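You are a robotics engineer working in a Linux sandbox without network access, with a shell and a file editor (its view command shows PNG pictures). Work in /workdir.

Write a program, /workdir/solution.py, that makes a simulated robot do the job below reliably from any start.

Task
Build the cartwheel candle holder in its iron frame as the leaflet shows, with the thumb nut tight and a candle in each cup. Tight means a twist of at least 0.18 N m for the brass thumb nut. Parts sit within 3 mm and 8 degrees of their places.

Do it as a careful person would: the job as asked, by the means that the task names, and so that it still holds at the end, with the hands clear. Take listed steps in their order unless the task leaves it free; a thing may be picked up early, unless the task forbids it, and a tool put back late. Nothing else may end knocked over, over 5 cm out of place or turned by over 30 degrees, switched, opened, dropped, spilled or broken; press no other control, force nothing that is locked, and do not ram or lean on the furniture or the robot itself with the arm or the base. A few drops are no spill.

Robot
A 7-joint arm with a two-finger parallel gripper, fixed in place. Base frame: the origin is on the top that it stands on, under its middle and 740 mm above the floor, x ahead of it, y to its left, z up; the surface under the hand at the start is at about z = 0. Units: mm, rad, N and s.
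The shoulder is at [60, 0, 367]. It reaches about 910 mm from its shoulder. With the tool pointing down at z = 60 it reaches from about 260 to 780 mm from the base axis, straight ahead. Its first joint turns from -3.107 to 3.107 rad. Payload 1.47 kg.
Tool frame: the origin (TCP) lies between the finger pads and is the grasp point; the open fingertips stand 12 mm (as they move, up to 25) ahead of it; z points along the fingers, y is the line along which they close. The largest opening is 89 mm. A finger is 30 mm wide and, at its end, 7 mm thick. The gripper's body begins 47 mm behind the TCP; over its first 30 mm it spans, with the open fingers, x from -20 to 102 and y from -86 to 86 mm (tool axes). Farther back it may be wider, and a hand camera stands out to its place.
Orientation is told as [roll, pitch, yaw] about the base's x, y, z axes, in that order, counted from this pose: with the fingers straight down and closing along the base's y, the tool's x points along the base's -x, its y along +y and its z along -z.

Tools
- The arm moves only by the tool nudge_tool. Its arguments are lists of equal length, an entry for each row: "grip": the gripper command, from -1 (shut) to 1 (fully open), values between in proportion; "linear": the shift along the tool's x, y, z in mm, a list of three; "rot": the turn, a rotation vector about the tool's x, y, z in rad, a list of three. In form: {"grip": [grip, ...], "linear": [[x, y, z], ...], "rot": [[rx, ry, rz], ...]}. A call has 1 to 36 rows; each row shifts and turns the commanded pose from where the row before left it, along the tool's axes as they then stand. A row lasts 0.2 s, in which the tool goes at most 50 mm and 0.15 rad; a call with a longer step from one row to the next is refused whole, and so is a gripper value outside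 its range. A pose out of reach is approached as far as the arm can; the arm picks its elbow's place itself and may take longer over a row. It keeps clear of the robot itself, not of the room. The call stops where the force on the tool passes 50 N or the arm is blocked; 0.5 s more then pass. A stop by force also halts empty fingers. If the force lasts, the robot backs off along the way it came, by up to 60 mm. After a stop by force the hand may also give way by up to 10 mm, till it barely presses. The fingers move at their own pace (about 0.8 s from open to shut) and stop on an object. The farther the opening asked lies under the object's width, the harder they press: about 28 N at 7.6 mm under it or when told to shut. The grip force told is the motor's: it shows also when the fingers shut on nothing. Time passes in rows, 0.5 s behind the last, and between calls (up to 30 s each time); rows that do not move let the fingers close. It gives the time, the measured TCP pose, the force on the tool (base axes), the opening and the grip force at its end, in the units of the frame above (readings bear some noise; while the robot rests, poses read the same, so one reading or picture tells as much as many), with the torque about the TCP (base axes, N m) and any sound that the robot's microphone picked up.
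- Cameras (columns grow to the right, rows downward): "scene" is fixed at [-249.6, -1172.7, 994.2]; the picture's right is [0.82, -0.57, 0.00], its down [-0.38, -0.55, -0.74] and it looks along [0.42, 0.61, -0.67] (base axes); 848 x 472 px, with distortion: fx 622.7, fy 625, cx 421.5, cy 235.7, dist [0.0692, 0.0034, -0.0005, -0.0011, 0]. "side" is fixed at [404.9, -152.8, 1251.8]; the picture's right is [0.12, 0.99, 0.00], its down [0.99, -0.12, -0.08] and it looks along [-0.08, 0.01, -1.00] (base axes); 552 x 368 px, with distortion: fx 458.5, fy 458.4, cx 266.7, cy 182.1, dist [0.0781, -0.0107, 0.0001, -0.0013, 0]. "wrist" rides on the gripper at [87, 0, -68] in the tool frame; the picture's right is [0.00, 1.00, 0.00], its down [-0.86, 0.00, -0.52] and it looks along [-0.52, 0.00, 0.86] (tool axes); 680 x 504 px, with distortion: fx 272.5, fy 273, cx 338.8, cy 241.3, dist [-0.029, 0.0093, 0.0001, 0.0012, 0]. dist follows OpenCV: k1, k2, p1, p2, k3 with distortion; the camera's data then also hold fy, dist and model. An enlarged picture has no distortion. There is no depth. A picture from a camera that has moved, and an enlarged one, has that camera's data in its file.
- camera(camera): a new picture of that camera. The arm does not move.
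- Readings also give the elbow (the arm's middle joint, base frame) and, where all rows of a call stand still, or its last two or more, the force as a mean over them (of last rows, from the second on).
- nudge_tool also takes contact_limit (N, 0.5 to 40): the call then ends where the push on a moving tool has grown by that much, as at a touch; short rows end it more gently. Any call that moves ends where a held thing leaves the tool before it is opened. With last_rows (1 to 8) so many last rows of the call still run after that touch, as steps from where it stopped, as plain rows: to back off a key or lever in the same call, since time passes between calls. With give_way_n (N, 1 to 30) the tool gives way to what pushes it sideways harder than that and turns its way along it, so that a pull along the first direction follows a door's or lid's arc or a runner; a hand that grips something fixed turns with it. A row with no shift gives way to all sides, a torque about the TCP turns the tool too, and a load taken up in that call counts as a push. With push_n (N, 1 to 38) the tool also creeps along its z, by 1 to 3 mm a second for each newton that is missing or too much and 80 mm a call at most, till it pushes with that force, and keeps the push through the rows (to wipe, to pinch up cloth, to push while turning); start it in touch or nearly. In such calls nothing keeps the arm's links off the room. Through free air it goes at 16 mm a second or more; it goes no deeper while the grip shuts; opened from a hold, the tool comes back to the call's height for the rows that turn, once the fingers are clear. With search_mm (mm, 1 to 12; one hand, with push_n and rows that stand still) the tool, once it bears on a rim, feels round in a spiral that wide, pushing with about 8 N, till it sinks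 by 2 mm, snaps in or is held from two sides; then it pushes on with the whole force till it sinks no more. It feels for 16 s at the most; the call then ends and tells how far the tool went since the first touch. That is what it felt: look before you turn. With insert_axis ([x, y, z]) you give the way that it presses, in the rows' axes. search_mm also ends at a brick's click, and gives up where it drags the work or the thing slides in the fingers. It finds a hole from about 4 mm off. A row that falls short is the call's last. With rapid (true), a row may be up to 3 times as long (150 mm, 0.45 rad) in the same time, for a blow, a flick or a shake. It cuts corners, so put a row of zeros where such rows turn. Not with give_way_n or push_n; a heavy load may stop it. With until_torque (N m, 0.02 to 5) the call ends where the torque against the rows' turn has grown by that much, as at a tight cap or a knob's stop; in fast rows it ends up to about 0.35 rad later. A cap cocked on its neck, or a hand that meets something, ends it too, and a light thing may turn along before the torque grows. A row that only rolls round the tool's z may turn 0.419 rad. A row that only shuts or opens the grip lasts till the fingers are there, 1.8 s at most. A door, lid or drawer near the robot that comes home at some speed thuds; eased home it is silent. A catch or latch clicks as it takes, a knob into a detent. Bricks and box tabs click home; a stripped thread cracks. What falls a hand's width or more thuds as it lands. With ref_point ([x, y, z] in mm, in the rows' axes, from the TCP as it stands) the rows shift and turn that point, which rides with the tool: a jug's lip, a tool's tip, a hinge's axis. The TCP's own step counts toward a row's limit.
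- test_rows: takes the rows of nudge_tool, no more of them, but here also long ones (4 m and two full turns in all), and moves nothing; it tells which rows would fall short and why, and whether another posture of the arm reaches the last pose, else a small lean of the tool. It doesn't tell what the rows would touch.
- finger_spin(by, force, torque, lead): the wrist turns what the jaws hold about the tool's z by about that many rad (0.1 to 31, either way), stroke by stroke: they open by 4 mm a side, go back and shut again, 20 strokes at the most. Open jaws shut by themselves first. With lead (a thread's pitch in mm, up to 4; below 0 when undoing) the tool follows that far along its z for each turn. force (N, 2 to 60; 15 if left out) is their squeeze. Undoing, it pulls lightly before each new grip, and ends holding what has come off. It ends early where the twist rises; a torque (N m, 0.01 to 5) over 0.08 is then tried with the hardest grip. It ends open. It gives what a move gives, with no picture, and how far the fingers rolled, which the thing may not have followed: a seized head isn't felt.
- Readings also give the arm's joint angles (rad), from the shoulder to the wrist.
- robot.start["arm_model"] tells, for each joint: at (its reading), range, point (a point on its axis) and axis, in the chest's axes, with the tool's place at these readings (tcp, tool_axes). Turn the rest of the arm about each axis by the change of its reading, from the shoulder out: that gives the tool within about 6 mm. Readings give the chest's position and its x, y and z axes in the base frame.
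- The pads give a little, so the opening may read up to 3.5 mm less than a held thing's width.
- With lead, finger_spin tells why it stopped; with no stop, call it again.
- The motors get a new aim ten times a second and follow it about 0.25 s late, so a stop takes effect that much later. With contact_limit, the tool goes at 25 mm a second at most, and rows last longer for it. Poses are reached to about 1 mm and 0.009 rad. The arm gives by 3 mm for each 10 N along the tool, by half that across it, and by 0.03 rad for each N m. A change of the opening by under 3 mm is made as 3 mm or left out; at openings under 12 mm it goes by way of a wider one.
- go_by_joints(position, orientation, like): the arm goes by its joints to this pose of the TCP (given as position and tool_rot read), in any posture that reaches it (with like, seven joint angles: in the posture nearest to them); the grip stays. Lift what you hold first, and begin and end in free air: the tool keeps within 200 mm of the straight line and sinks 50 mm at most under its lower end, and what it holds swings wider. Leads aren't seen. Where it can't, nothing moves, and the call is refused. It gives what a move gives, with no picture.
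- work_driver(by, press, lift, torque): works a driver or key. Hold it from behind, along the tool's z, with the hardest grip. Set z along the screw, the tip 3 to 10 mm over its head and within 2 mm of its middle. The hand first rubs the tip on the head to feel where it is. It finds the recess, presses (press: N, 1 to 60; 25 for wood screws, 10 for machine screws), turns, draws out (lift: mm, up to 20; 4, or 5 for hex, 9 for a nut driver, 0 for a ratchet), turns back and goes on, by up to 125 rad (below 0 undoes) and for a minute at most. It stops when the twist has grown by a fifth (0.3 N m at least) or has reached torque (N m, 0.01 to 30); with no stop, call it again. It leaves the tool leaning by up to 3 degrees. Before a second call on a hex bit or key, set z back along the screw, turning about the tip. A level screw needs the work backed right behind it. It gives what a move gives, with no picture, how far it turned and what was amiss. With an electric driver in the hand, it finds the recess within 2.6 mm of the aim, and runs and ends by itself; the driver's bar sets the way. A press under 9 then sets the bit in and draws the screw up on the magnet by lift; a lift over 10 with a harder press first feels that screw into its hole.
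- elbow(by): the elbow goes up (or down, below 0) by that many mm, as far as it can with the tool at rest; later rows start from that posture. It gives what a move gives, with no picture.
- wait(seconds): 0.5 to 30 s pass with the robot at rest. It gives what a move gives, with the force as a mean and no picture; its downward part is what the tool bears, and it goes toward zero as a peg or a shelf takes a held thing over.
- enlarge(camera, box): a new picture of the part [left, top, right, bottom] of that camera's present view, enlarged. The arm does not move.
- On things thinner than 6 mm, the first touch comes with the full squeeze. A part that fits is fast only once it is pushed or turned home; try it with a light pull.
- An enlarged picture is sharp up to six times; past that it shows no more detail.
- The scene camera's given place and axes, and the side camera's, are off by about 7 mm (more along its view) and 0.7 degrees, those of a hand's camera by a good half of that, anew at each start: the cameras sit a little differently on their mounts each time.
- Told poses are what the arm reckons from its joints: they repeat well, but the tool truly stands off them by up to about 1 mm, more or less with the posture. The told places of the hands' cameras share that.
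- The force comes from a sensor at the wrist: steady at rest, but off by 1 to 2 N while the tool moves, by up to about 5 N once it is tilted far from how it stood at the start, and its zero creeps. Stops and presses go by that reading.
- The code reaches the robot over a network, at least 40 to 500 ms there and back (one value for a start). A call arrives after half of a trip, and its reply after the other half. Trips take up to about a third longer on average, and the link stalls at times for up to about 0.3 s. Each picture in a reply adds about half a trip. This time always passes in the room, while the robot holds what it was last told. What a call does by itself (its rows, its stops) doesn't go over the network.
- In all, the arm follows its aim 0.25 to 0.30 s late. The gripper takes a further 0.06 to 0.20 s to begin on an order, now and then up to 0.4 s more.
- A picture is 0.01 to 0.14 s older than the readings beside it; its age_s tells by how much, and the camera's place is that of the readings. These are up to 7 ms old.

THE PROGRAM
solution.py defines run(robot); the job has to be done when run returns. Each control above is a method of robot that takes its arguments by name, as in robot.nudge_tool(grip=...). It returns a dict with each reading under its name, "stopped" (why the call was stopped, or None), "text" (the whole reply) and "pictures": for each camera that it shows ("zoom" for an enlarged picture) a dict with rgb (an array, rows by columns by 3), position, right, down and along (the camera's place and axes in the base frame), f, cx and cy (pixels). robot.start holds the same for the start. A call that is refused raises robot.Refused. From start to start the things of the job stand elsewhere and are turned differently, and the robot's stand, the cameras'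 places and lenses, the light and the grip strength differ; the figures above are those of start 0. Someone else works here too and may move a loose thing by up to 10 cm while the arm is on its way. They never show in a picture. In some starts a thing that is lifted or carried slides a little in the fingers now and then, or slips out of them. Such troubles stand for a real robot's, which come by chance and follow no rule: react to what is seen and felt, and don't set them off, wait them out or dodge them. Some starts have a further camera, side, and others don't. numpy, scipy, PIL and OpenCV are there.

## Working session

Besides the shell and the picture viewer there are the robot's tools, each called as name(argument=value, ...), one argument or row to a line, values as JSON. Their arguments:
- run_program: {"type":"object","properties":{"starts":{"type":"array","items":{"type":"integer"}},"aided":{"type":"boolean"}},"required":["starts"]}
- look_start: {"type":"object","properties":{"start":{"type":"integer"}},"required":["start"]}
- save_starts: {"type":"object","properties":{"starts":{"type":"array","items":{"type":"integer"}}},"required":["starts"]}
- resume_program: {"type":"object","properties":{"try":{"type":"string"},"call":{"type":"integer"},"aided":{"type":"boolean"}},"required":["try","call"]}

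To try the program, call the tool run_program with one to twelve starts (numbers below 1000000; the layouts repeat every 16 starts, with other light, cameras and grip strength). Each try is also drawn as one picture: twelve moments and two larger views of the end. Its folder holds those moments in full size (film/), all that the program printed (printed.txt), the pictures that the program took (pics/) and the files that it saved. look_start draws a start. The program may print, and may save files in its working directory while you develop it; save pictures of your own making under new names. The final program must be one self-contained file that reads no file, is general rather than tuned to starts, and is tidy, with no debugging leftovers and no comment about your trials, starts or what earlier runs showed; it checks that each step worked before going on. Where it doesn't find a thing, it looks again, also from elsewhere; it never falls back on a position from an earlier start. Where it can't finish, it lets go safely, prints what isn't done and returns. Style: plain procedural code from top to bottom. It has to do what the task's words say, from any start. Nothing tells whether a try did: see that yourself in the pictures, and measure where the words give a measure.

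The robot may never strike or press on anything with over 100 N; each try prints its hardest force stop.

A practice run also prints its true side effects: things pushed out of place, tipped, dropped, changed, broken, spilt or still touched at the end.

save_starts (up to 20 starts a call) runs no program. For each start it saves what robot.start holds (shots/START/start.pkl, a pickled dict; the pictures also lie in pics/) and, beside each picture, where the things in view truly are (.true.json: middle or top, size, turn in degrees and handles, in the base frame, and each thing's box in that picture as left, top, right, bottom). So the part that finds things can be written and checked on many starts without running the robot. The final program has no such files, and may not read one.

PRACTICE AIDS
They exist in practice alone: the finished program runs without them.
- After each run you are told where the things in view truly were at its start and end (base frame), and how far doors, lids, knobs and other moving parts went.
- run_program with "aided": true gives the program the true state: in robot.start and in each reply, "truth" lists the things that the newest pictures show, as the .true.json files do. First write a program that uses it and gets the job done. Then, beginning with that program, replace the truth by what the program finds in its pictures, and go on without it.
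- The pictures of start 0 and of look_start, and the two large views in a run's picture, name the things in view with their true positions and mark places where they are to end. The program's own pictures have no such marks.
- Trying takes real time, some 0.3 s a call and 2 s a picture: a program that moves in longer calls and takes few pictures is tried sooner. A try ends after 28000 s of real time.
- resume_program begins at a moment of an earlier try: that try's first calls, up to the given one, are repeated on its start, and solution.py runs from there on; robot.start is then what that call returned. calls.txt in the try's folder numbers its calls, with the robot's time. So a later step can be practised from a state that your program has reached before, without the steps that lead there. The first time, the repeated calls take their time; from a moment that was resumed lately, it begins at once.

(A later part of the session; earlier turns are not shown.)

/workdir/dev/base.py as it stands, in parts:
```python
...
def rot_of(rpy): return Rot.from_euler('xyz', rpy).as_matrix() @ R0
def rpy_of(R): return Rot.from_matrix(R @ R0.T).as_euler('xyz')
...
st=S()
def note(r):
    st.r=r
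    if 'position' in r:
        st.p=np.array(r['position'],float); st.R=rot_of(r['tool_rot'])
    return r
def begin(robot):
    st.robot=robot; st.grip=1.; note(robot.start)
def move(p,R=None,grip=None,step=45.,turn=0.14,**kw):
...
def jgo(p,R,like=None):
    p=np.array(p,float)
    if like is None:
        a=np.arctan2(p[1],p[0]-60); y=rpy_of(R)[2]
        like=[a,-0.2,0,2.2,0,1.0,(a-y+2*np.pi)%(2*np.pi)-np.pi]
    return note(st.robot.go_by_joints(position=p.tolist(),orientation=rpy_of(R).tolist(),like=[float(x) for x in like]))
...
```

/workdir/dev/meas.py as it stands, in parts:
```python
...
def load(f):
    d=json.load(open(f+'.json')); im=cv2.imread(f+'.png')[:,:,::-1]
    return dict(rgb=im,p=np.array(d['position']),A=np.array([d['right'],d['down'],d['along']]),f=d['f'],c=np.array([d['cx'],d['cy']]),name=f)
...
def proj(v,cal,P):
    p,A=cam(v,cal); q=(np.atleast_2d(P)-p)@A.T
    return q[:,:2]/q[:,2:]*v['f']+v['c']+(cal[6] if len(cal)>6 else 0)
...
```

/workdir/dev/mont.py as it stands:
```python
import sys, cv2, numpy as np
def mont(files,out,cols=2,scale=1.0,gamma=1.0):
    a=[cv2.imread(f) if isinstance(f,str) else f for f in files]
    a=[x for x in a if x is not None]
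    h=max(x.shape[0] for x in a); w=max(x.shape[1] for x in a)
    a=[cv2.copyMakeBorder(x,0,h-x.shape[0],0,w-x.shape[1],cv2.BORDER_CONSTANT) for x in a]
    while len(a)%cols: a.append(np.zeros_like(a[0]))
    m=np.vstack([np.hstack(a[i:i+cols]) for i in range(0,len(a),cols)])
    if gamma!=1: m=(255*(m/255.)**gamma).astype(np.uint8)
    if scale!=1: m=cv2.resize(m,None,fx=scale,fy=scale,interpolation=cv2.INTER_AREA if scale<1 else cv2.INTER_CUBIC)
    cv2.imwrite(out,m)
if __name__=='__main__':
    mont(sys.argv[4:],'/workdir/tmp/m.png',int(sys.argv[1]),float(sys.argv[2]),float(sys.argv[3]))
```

View /workdir/tmp/m1.png

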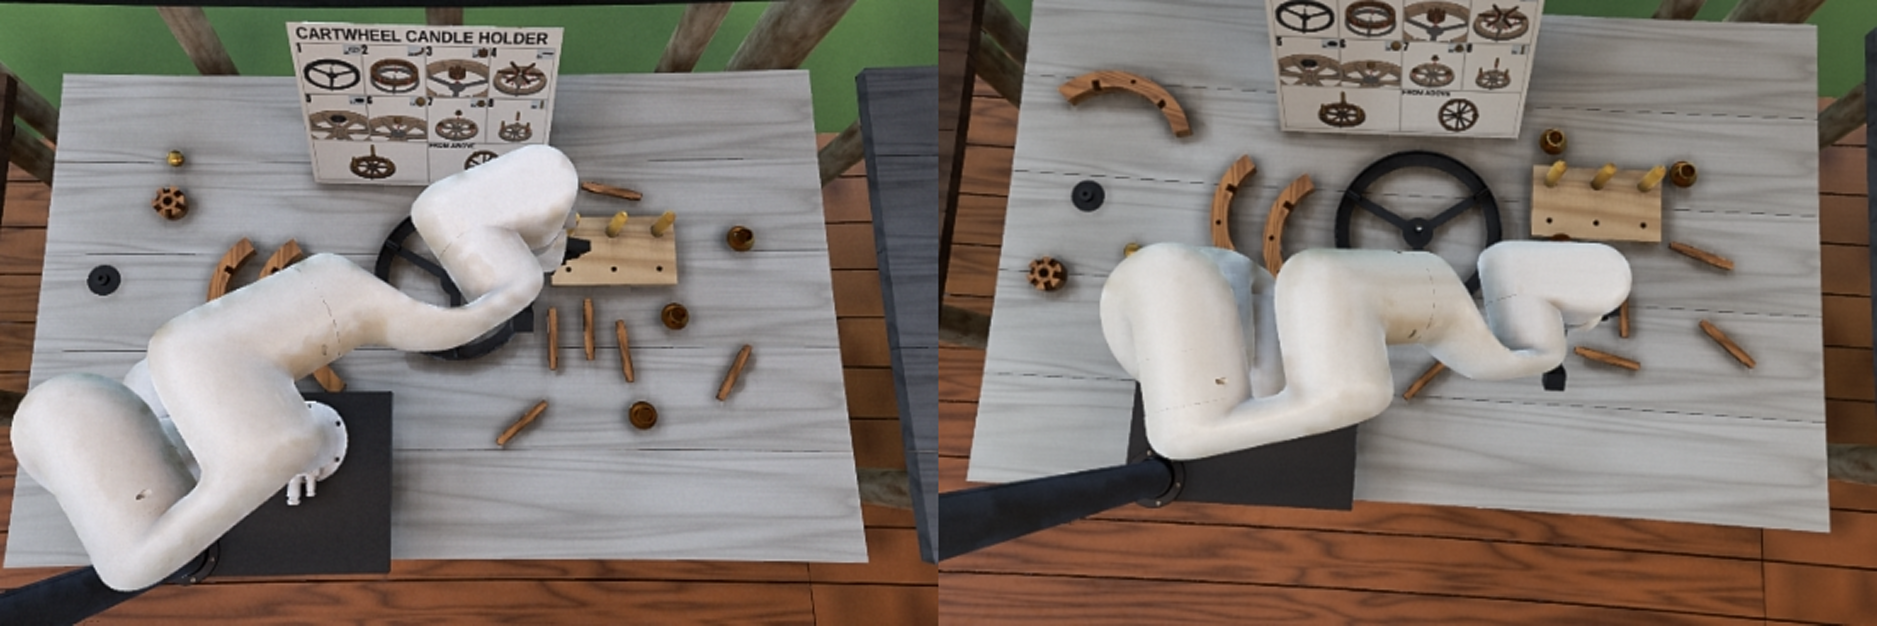

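View /workdir/tmp/m.png

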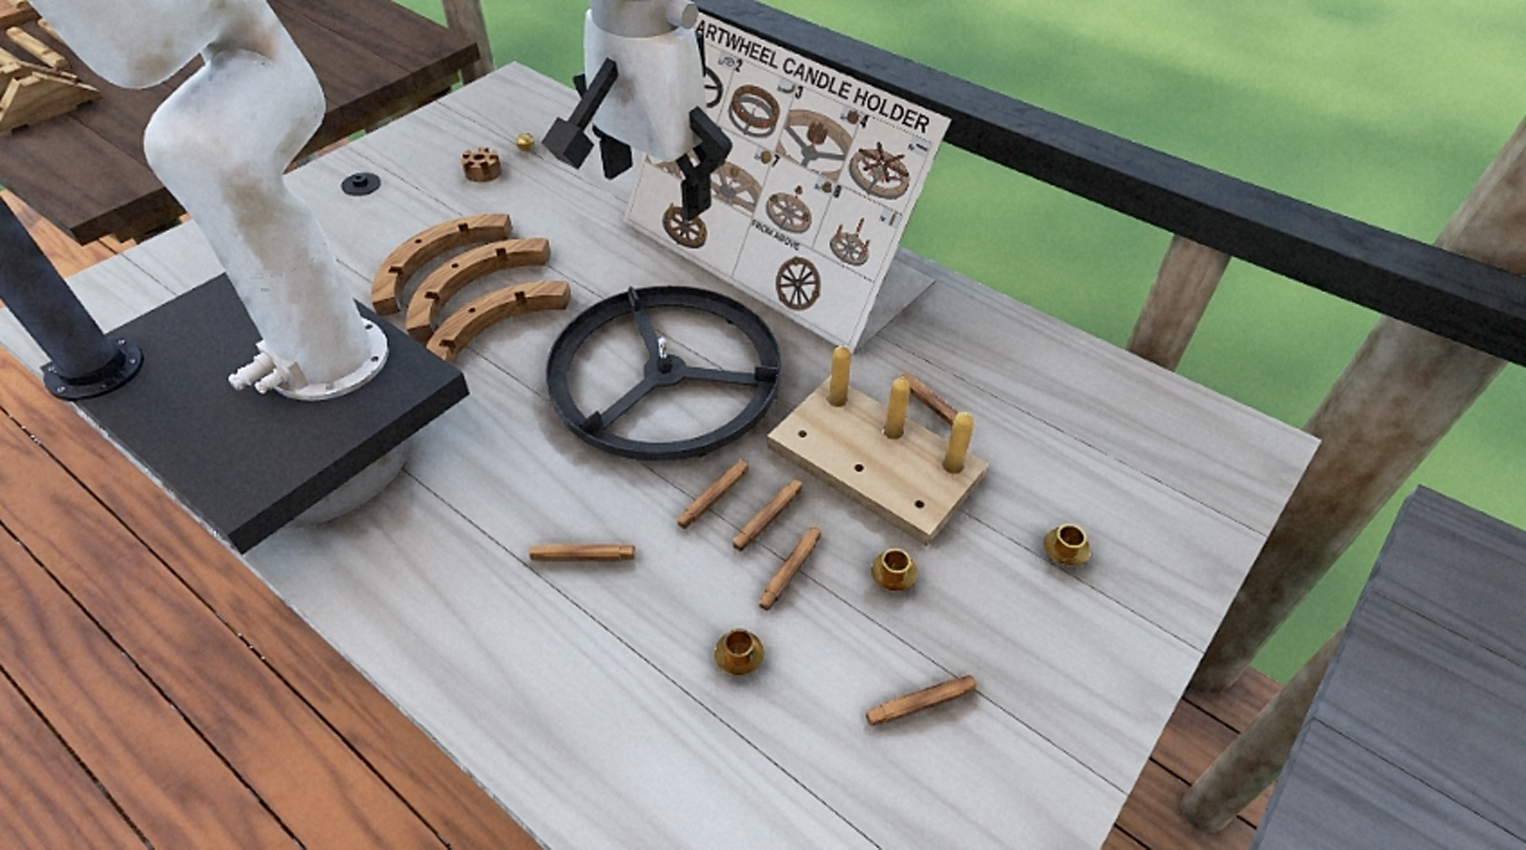

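```bash
cd /workdir; cat dev/base.py - > solution.py <<'EOF'
def run(robot):
    begin(robot)
    sc=robot.start['pictures']['scene']
    def szoom(name,pt,half):
        A=np.array([sc['right'],sc['down'],sc['along']]); c=A@(np.array(pt)-sc['position']); u,v=c[:2]/c[2]*sc['f']+[sc['cx'],sc['cy']]; h=half*sc['f']/c[2]
        z=robot.enlarge(camera='scene',box=[int(max(0,u-h)),int(max(0,v-h)),int(min(847,u+h)),int(min(471,v+h))])['pictures']['zoom']
        cv2.imwrite(f'{name}.png',z['rgb'][:,:,::-1]); d={k:(v.tolist() if hasattr(v,'tolist') else v) for k,v in z.items() if k!='rgb'}; d['tp']=st.p.tolist(); d['tR']=st.R.tolist(); d['gap']=st.r['finger_gap']; json.dump(d,open(name+'.json','w'))
    def wshot(name):
        z=robot.enlarge(camera='wrist',box=[140,200,540,500])['pictures']['zoom']
        cv2.imwrite(f'{name}.png',z['rgb'][:,:,::-1]); d={k:(v.tolist() if hasattr(v,'tolist') else v) for k,v in z.items() if k!='rgb'}; d['tp']=st.p.tolist(); d['tR']=st.R.tolist(); d['gap']=st.r['finger_gap']; json.dump(d,open(name+'.json','w'))
    def grip(g):
        st.grip=g; r=note(robot.nudge_tool(grip=[g],linear=[[0,0,0]],rot=[[0,0,0]])); print('grip',g,r['finger_gap'],r['gripper_force'],r['time_s'])
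    p=np.array([150,-620,170.]); d=p-sc['position']; d/=np.linalg.norm(d)
    z=np.array([0,0,-1.]); z-=d*(z@d); z/=np.linalg.norm(z)
    x=d; R=np.c_[x,np.cross(z,x),z]
    move([st.p[0],st.p[1],350])
    jgo(p,R); print(st.r['joint angles'])
    for g in [1,0.4,-0.1,-0.4,-1]:
        grip(g); szoom(f'gx{g}',p-60*z,110); wshot(f'w{g}')
    grip(-0.1)
    y=d; R=np.c_[np.cross(y,z),y,z]
    jgo(p,R); print(st.r['joint angles']); szoom('gy',p-70*z,130); szoom('gy2',p-200*z,260)
    szoom('plate',[0,0,100],220)
    Rd=rot_of([0,0,2.2])
    jgo([330,-600,200],Rd); szoom('gv',[330,-600,300],330)
    jgo([120,-350,150],Rd)
    for g in [1,0.6,0.2,-0.1,-0.4,-0.7,-1]:
        grip(g); move([120,-350,34],Rd)
        r=move([120,-350,5],Rd,step=1.0,contact_limit=3); print('touch',g,r['finger_gap'],r['position'],r['ft_force'],r['time_s']); 
        r=note(robot.wait(seconds=0.5)); print('   ',r['position'],r['ft_force']); move([120,-350,45],Rd)
    print(r['text'])
    grip(-0.1)
    move([120,-350,150],Rd); print(st.r['joint angles'])
    def test(p,R):
        d=np.array(p,float)-st.p; w=Rot.from_matrix(st.R.T@R).as_rotvec()
        r=robot.test_rows(grip=[st.grip],linear=[(st.R.T@d).tolist()],rot=[w.tolist()]); print('TEST',np.round(p),np.round(rpy_of(R),2),{k:v for k,v in r.items() if k!='pictures'})
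    for yaw in [2.094+1.57,2.094-1.57]:
        R=rot_of([0,0,yaw]); jgo([280,-150,150],R); print(st.r['joint angles'])
        test([198,-92,48],R); test([212,-93,48],R); test([230,-92,48],R)
    for lean in [0,0.3,0.5,0.7,0.8,0.9]:
        R=Rot.from_euler('z',-1.2).as_matrix()@rot_of([0,-lean,0])@Rot.from_euler('z',np.pi).as_matrix()
        u=np.array([np.cos(-1.2),np.sin(-1.2),0])
        jgo([60,0,220]+640*u,R); print(lean,st.r['joint angles'])
        for rr in [860]: test([60,0,20]+rr*u,R)
EOF
```

```text
(no output)
```

run_program(
  starts=[0],
)

```text
start 0: the program ran to its end; ended at 97 s after 82 calls; force stops 0; side effects: none; picture: runs/007_start0/film.png
truly, at the start (base frame, mm): iron wheel frame middle [327.0, -168.0, 32.0], turned -5.0 degrees; curved rim piece middle [345.0, 56.0, 13.0], turned 91.0 degrees; brass candle cup middle [560.0, -526.0, 18.0], turned 137.0 degrees; beeswax candle middle [430.0, -385.0, 56.0], turned -90.0 degrees; curved rim piece middle [300.0, 132.0, 13.0], turned 90.0 degrees; brass candle cup middle [287.0, -672.0, 18.0], turned -83.0 degrees; beeswax candle middle [430.0, -465.0, 56.0], turned -90.0 degrees; curved rim piece middle [301.0, 239.0, 13.0], turned 98.0 degrees; brass candle cup middle [507.0, -435.0, 18.0], turned -172.0 degrees; beeswax candle middle [430.0, -545.0, 56.0], turned -90.0 degrees; slotted wheel hub middle [316.0, 417.0, 13.0], turned -12.0 degrees; wheel spoke middle [230.0, -355.0, 8.0], turned 0.0 degrees; wheel spoke middle [216.0, -412.0, 8.0], turned 163.0 degrees; wheel spoke middle [456.0, -648.0, 8.0], turned 76.0 degrees; wheel spoke middle [263.0, -497.0, 8.0], turned -26.0 degrees; wheel spoke middle [76.0, -484.0, 8.0], turned -142.0 degrees
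truly, at the end (base frame, mm): iron wheel frame middle [327.0, -168.0, 32.0], turned -5.0 degrees; curved rim piece middle [345.0, 56.0, 13.0], turned 91.0 degrees; brass candle cup middle [560.0, -526.0, 18.0], turned 137.0 degrees; beeswax candle middle [430.0, -385.0, 56.0], turned -90.0 degrees; curved rim piece middle [300.0, 132.0, 13.0], turned 90.0 degrees; brass candle cup middle [287.0, -672.0, 18.0], turned -83.0 degrees; beeswax candle middle [430.0, -465.0, 56.0], turned -90.0 degrees; curved rim piece middle [301.0, 239.0, 13.0], turned 98.0 degrees; brass candle cup middle [507.0, -435.0, 18.0], turned -172.0 degrees; beeswax candle middle [430.0, -545.0, 56.0], turned -90.0 degrees; slotted wheel hub middle [316.0, 417.0, 13.0], turned -12.0 degrees; wheel spoke middle [230.0, -355.0, 8.0], turned 0.0 degrees; wheel spoke middle [216.0, -412.0, 8.0], turned 163.0 degrees; wheel spoke middle [456.0, -648.0, 8.0], turned 76.0 degrees; wheel spoke middle [263.0, -497.0, 8.0], turned -26.0 degrees; wheel spoke middle [76.0, -484.0, 8.0], turned -142.0 degrees
 [0.   0.   0.52] {'stopped': None, 'text': 'every row is in reach', 'every row is in reach': ''}
0 [-1.189, 0.684, -0.017, 1.379, 0.014, 1.079, -0.01]
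TEST [ 372. -802.   20.] [0.   0.   1.94] {'stopped': None, 'text': 'would fall short: row 1 (row 1: the arm is stretched; short by 182.0 mm and 0.0 rad; no clear posture reaches the last pose from here)', 'would fall short': 'row 1 (row 1: the arm is stretched; short by 182.0 mm and 0.0 rad; no clear posture reaches the last pose from here)'}
0.3 [-1.18, 0.494, -0.023, 1.794, 0.019, 0.552, -0.014]
TEST [ 372. -802.   20.] [0.   0.3  1.94] {'stopped': None, 'text': 'would fall short: row 1 (row 1: the arm is stretched; short by 94.0 mm and 0.0 rad; no clear posture reaches the last pose from here)', 'would fall short': 'row 1 (row 1: the arm is stretched; short by 94.0 mm and 0.0 rad; no clear posture reaches the last pose from here)'}
0.5 [-0.705, 0.508, -0.494, 1.95, 0.663, 0.288, -0.482]
TEST [ 372. -802.   20.] [0.   0.5  1.94] {'stopped': None, 'text': 'would fall short: row 1 (row 1: the arm is stretched; short by 54.0 mm and 0.0 rad; no clear posture reaches the last pose from here)', 'would fall short': 'row 1 (row 1: the arm is stretched; short by 54.0 mm and 0.0 rad; no clear posture reaches the last pose from here)'}
0.7 [-1.267, 0.459, -0.035, 2.08, -0.661, -0.126, 0.588]
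TEST [ 372. -802.   20.] [0.   0.7  1.94] {'stopped': None, 'text': 'would fall short: row 1 (row 1: the arm is stretched; short by 30.0 mm and 0.0 rad; no clear posture reaches the last pose from here)', 'would fall short': 'row 1 (row 1: the arm is stretched; short by 30.0 mm and 0.0 rad; no clear posture reaches the last pose from here)'}
0.8 [-1.218, 0.475, 0.016, 2.176, -0.012, -0.309, 0.005]
TEST [ 372. -802.   20.] [0.   0.8  1.94] {'stopped': None, 'text': 'would fall short: row 1 (row 1: the arm is stretched; short by 24.0 mm and 0.0 rad; no clear posture reaches the last pose from here)', 'would fall short': 'row 1 (row 1: the arm is stretched; short by 24.0 mm and 0.0 rad; no clear posture reaches the last pose from here)'}
0.9 [-1.204, 0.517, 0.002, 2.21, -0.005, -0.483, 0.002]
TEST [ 372. -802.   20.] [0.   0.9  1.94] {'stopped': None, 'text': 'would fall short: row 1 (row 1: the arm is stretched; short by 22.0 mm and 0.0 rad; no clear posture reaches the last pose from here)', 'would fall short': 'row 1 (row 1: the arm is stretched; short by 22.0 mm and 0.0 rad; no clear posture reaches the last pose from here)'}
```

```bash
cd /workdir/runs/007_start0; head -c 5000 printed.txt; cd /workdir/dev; cat > m4.py <<'EOF'
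from meas import *
from mont import mont
B='/workdir/runs/007_start0/'
def tv(name,axis,half,res,zc,step=10,off=(0,0)):
    v=load(B+name); d=json.load(open(B+name+'.json')); p=np.array(d['tp']); R=np.array(d['tR'])
    n=int(2*half/res); g=(np.arange(n)-n/2)*res; X,Z=np.meshgrid(g,g)
    P=p+np.outer(X.ravel()+off[0],R[:,axis])+np.outer(zc+Z.ravel()+off[1],R[:,2])
    uv=proj(v,np.zeros(6),P).reshape(n,n,2).astype(np.float32)
    im=cv2.remap(np.ascontiguousarray(v['rgb']),uv[...,0],uv[...,1],cv2.INTER_CUBIC)[:,:,::-1]
    im=(255*(im/255.)**.6).astype(np.uint8).copy()
    for a in np.arange(-300,300,step):
        for h in np.arange(-600,300,step): cv2.circle(im,(int(round(n/2+a/res)),int(round(n/2+(h-zc)/res))),2 if a%50==0 and h%50==0 else 1,(0,0,255),-1)
    cv2.line(im,(n//2,0),(n//2,n),(0,255,0),1); z0=int(n/2-zc/res); cv2.line(im,(0,z0),(n,z0),(0,255,0),1)
    return im
if __name__=='__main__':
    mont([tv(f'gx{g}',1,110,1/3,-60) for g in [1,0.4,-0.1,-0.4,-1]]+[tv('gy',0,132,.4,-70)],'/workdir/tmp/m.png',3)
    mont([tv('gy2',0,260,.6,-200,50),B+'gv.png',B+'plate.png',B+'w-0.4.png'],'/workdir/tmp/m1.png',2)
EOF
python3 m4.py
```

```text
[-0.456, 0.866, -0.976, 2.002, -0.684, 0.145, -1.346]
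grip 1 88.8 0.0 4.7
grip 0.4 62.2 0.1 6.2
grip -0.1 40.0 0.0 7.7
grip -0.4 26.6 0.0 9.2
grip -1 0.0 22.4 10.8
grip -0.1 40.0 0.1 12.5
[-0.237, 1.19, -1.096, 1.995, 0.754, 0.152, 2.255]
grip 1 88.8 0.0 25.5
STOP stopped in row 23: the force on the tool changed by as much as was asked; the commanded pose now lies on the row's line, as far along as the tool got
touch 1 88.8 [120.5, -350.3, 12.5] [0.1, 0.2, 0.7] 31.9
    [120.4, -350.4, 12.5] [0.0, 0.2, 0.6]
grip 0.6 70.7 0.0 35.1
STOP stopped in row 17: the force on the tool changed by as much as was asked; the commanded pose now lies on the row's line, as far along as the tool got
touch 0.6 70.7 [120.9, -350.3, 18.7] [-0.2, 0.5, 0.4] 40.0
    [120.9, -350.4, 18.7] [-0.1, 0.5, 0.4]
grip 0.2 54.0 0.1 43.1
STOP stopped in row 14: the force on the tool changed by as much as was asked; the commanded pose now lies on the row's line, as far along as the tool got
touch 0.2 54.0 [119.7, -350.1, 22.4] [0.0, 0.2, 0.5] 47.2
    [119.7, -350.2, 22.4] [-0.1, 0.1, 0.0]
grip -0.1 40.0 0.0 50.4
STOP stopped in row 12: the force on the tool changed by as much as was asked; the commanded pose now lies on the row's line, as far along as the tool got
touch -0.1 40.0 [119.7, -349.8, 24.4] [0.1, 0.0, 0.2] 54.3
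    [119.7, -349.7, 24.4] [0.1, 0.2, 0.2]
grip -0.4 26.6 0.0 57.4
STOP stopped in row 11: the force on the tool changed by as much as was asked; the commanded pose now lies on the row's line, as far along as the tool got
touch -0.4 26.6 [120.3, -350.2, 25.4] [0.1, 0.1, 0.0] 61.0
    [120.3, -350.3, 25.4] [0.1, 0.1, 0.0]
grip -0.7 12.9 0.0 64.1
STOP stopped in row 11: the force on the tool changed by as much as was asked; the commanded pose now lies on the row's line, as far along as the tool got
touch -0.7 12.9 [119.8, -350.0, 25.2] [0.0, 0.2, 0.5] 67.7
    [119.8, -350.0, 25.2] [0.1, 0.1, 0.5]
grip -1 0.0 23.1 70.8
STOP stopped in row 12: the force on the tool changed by as much as was asked; the commanded pose now lies on the row's line, as far along as the tool got
touch -1 0.0 [120.7, -350.5, 24.7] [0.0, 0.2, 0.2] 74.6
    [120.7, -350.4, 24.7] [0.1, 0.1, 0.2]
time_s: 75.7
position: [120.7, -350.4, 24.7]
tool_rot: [0.0, 0.002, 2.197]
ft_force: [0.1, 0.1, 0.2]
mean force: [0.01, 0.06, 0.27]
moment: [-0.02, 0.0, 0.0]
finger_gap: 0.0
gripper_force: 22.4
joint angles: [-1.377, 0.456, -0.01, 2.609, 0.056, 0.073, -0.497]
elbow: [93.2, -173.1, 607.2]
chest position: [-0.1, -0.1, 367.1]
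chest axes: [[1.0, 0.0, 0.0], [0.0, 1.0, 0.0], [0.0, 0.0, 1.0]]
grip -0.1 40.0 0.1 78.0
[-1.314, -0.017, -0.082, 2.66, -0.016, 0.503, -0.438]
[-0.005, -0.382, -0.717, 2.943, -0.496, 0.546, -0.78]
TEST [198 -92  48] [ 0.    0.   -2.62] {'stopped': None, 'text': 'every row is in reach', 'every row is in reach': ''}
TEST [212 -93  48] [ 0.    0.   -2.62] {'stopped': None, 'text': 'every row is in reach', 'every row is in reach': ''}
TEST [230 -92  48] [ 0.    0.   -2.62] {'stopped': None, 'text': 'every row is in reach', 'every row is in reach': ''}
[-1.1, -0.356, 0.607, 2.948, 0.408, 0.527, 1.74]
TEST [198 -92  48] [0.   0.   0.52] {'stopped': None, 'text': 'every row is in reach', 'every row is in reach': ''}
TEST [212 -93  48] [0.   0.   0.52] {'stopped': None, 'text': "would fall short: row 1 (row 1: the arm would meet the robot's body; short by 10.0 mm and 0.0 rad; another posture of the arm reaches the last pose)", 'would fall short': "row 1 (row 1: the arm would meet the robot's body; short by 10.0 mm and 0.0 rad; another posture of the arm reaches the last pose)"}
TEST [230 -92  48] [0.   0.   0.52] {'stopped': None, 'text': 'every row is in reach', 'every row is in reach': ''}
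0 [-1.189, 0.684, -0.017, 1.379, 0.014, 1.079, -0.01]
TEST [ 372. -802.   20.] [0.   0.   1.94] {'stopped': None, 'text': 'would fall short: row 1 (row 1: the arm is stretched; short by 182.0 mm and 0.0 rad; no clear posture reaches the last pose from here)', 'would fall short': 'row 1 (row 1: the arm is stretched; short by 182.0 mm and 0.0 rad; no clear posture reaches the last pose from here)'}
0.3 [-1.18, 0.494, -0.023, 1.794, 0.019, 0.552, -0.014]
TEST [ 372. -802.   20.] [0.   0.3  1.94] {'stopped': None, 'text': 'would fall short: row 1 (row 1: the arm is stretched; short by 94.0 mm and 0.0 rad; no clear posture reaches the last pose from here)', 'would fall short': 'row 1 (row 1: the arm is stretched; short by 94.0 mm and 0.0 rad; no clear posture reaches the last pose from here)'}
0.5 [-0.705, 0.508, -0.494, 1.95, 0.663, 0.288, -0.482]
TEST [ 372. -802.   20.] [0.   0.5  1.94] {'stopped': None, 'text': 'would fall short: row 1 (row 1: the arm is stretched; short by 54.0 mm and 0.0 rad; no clear posture reaches the last pose from here)', 'would fall short': 'row 1 (row 1: the arm is stretched; short by 54.0 mm and 0.0 rad; no clear posture reaches the last pose from here)'}
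0.7 [-1.267, 0.459, -0.035, 2.08, -0.661, -0.126, 0.588]
TEST [ 372. -802.   20.] [0. 
```

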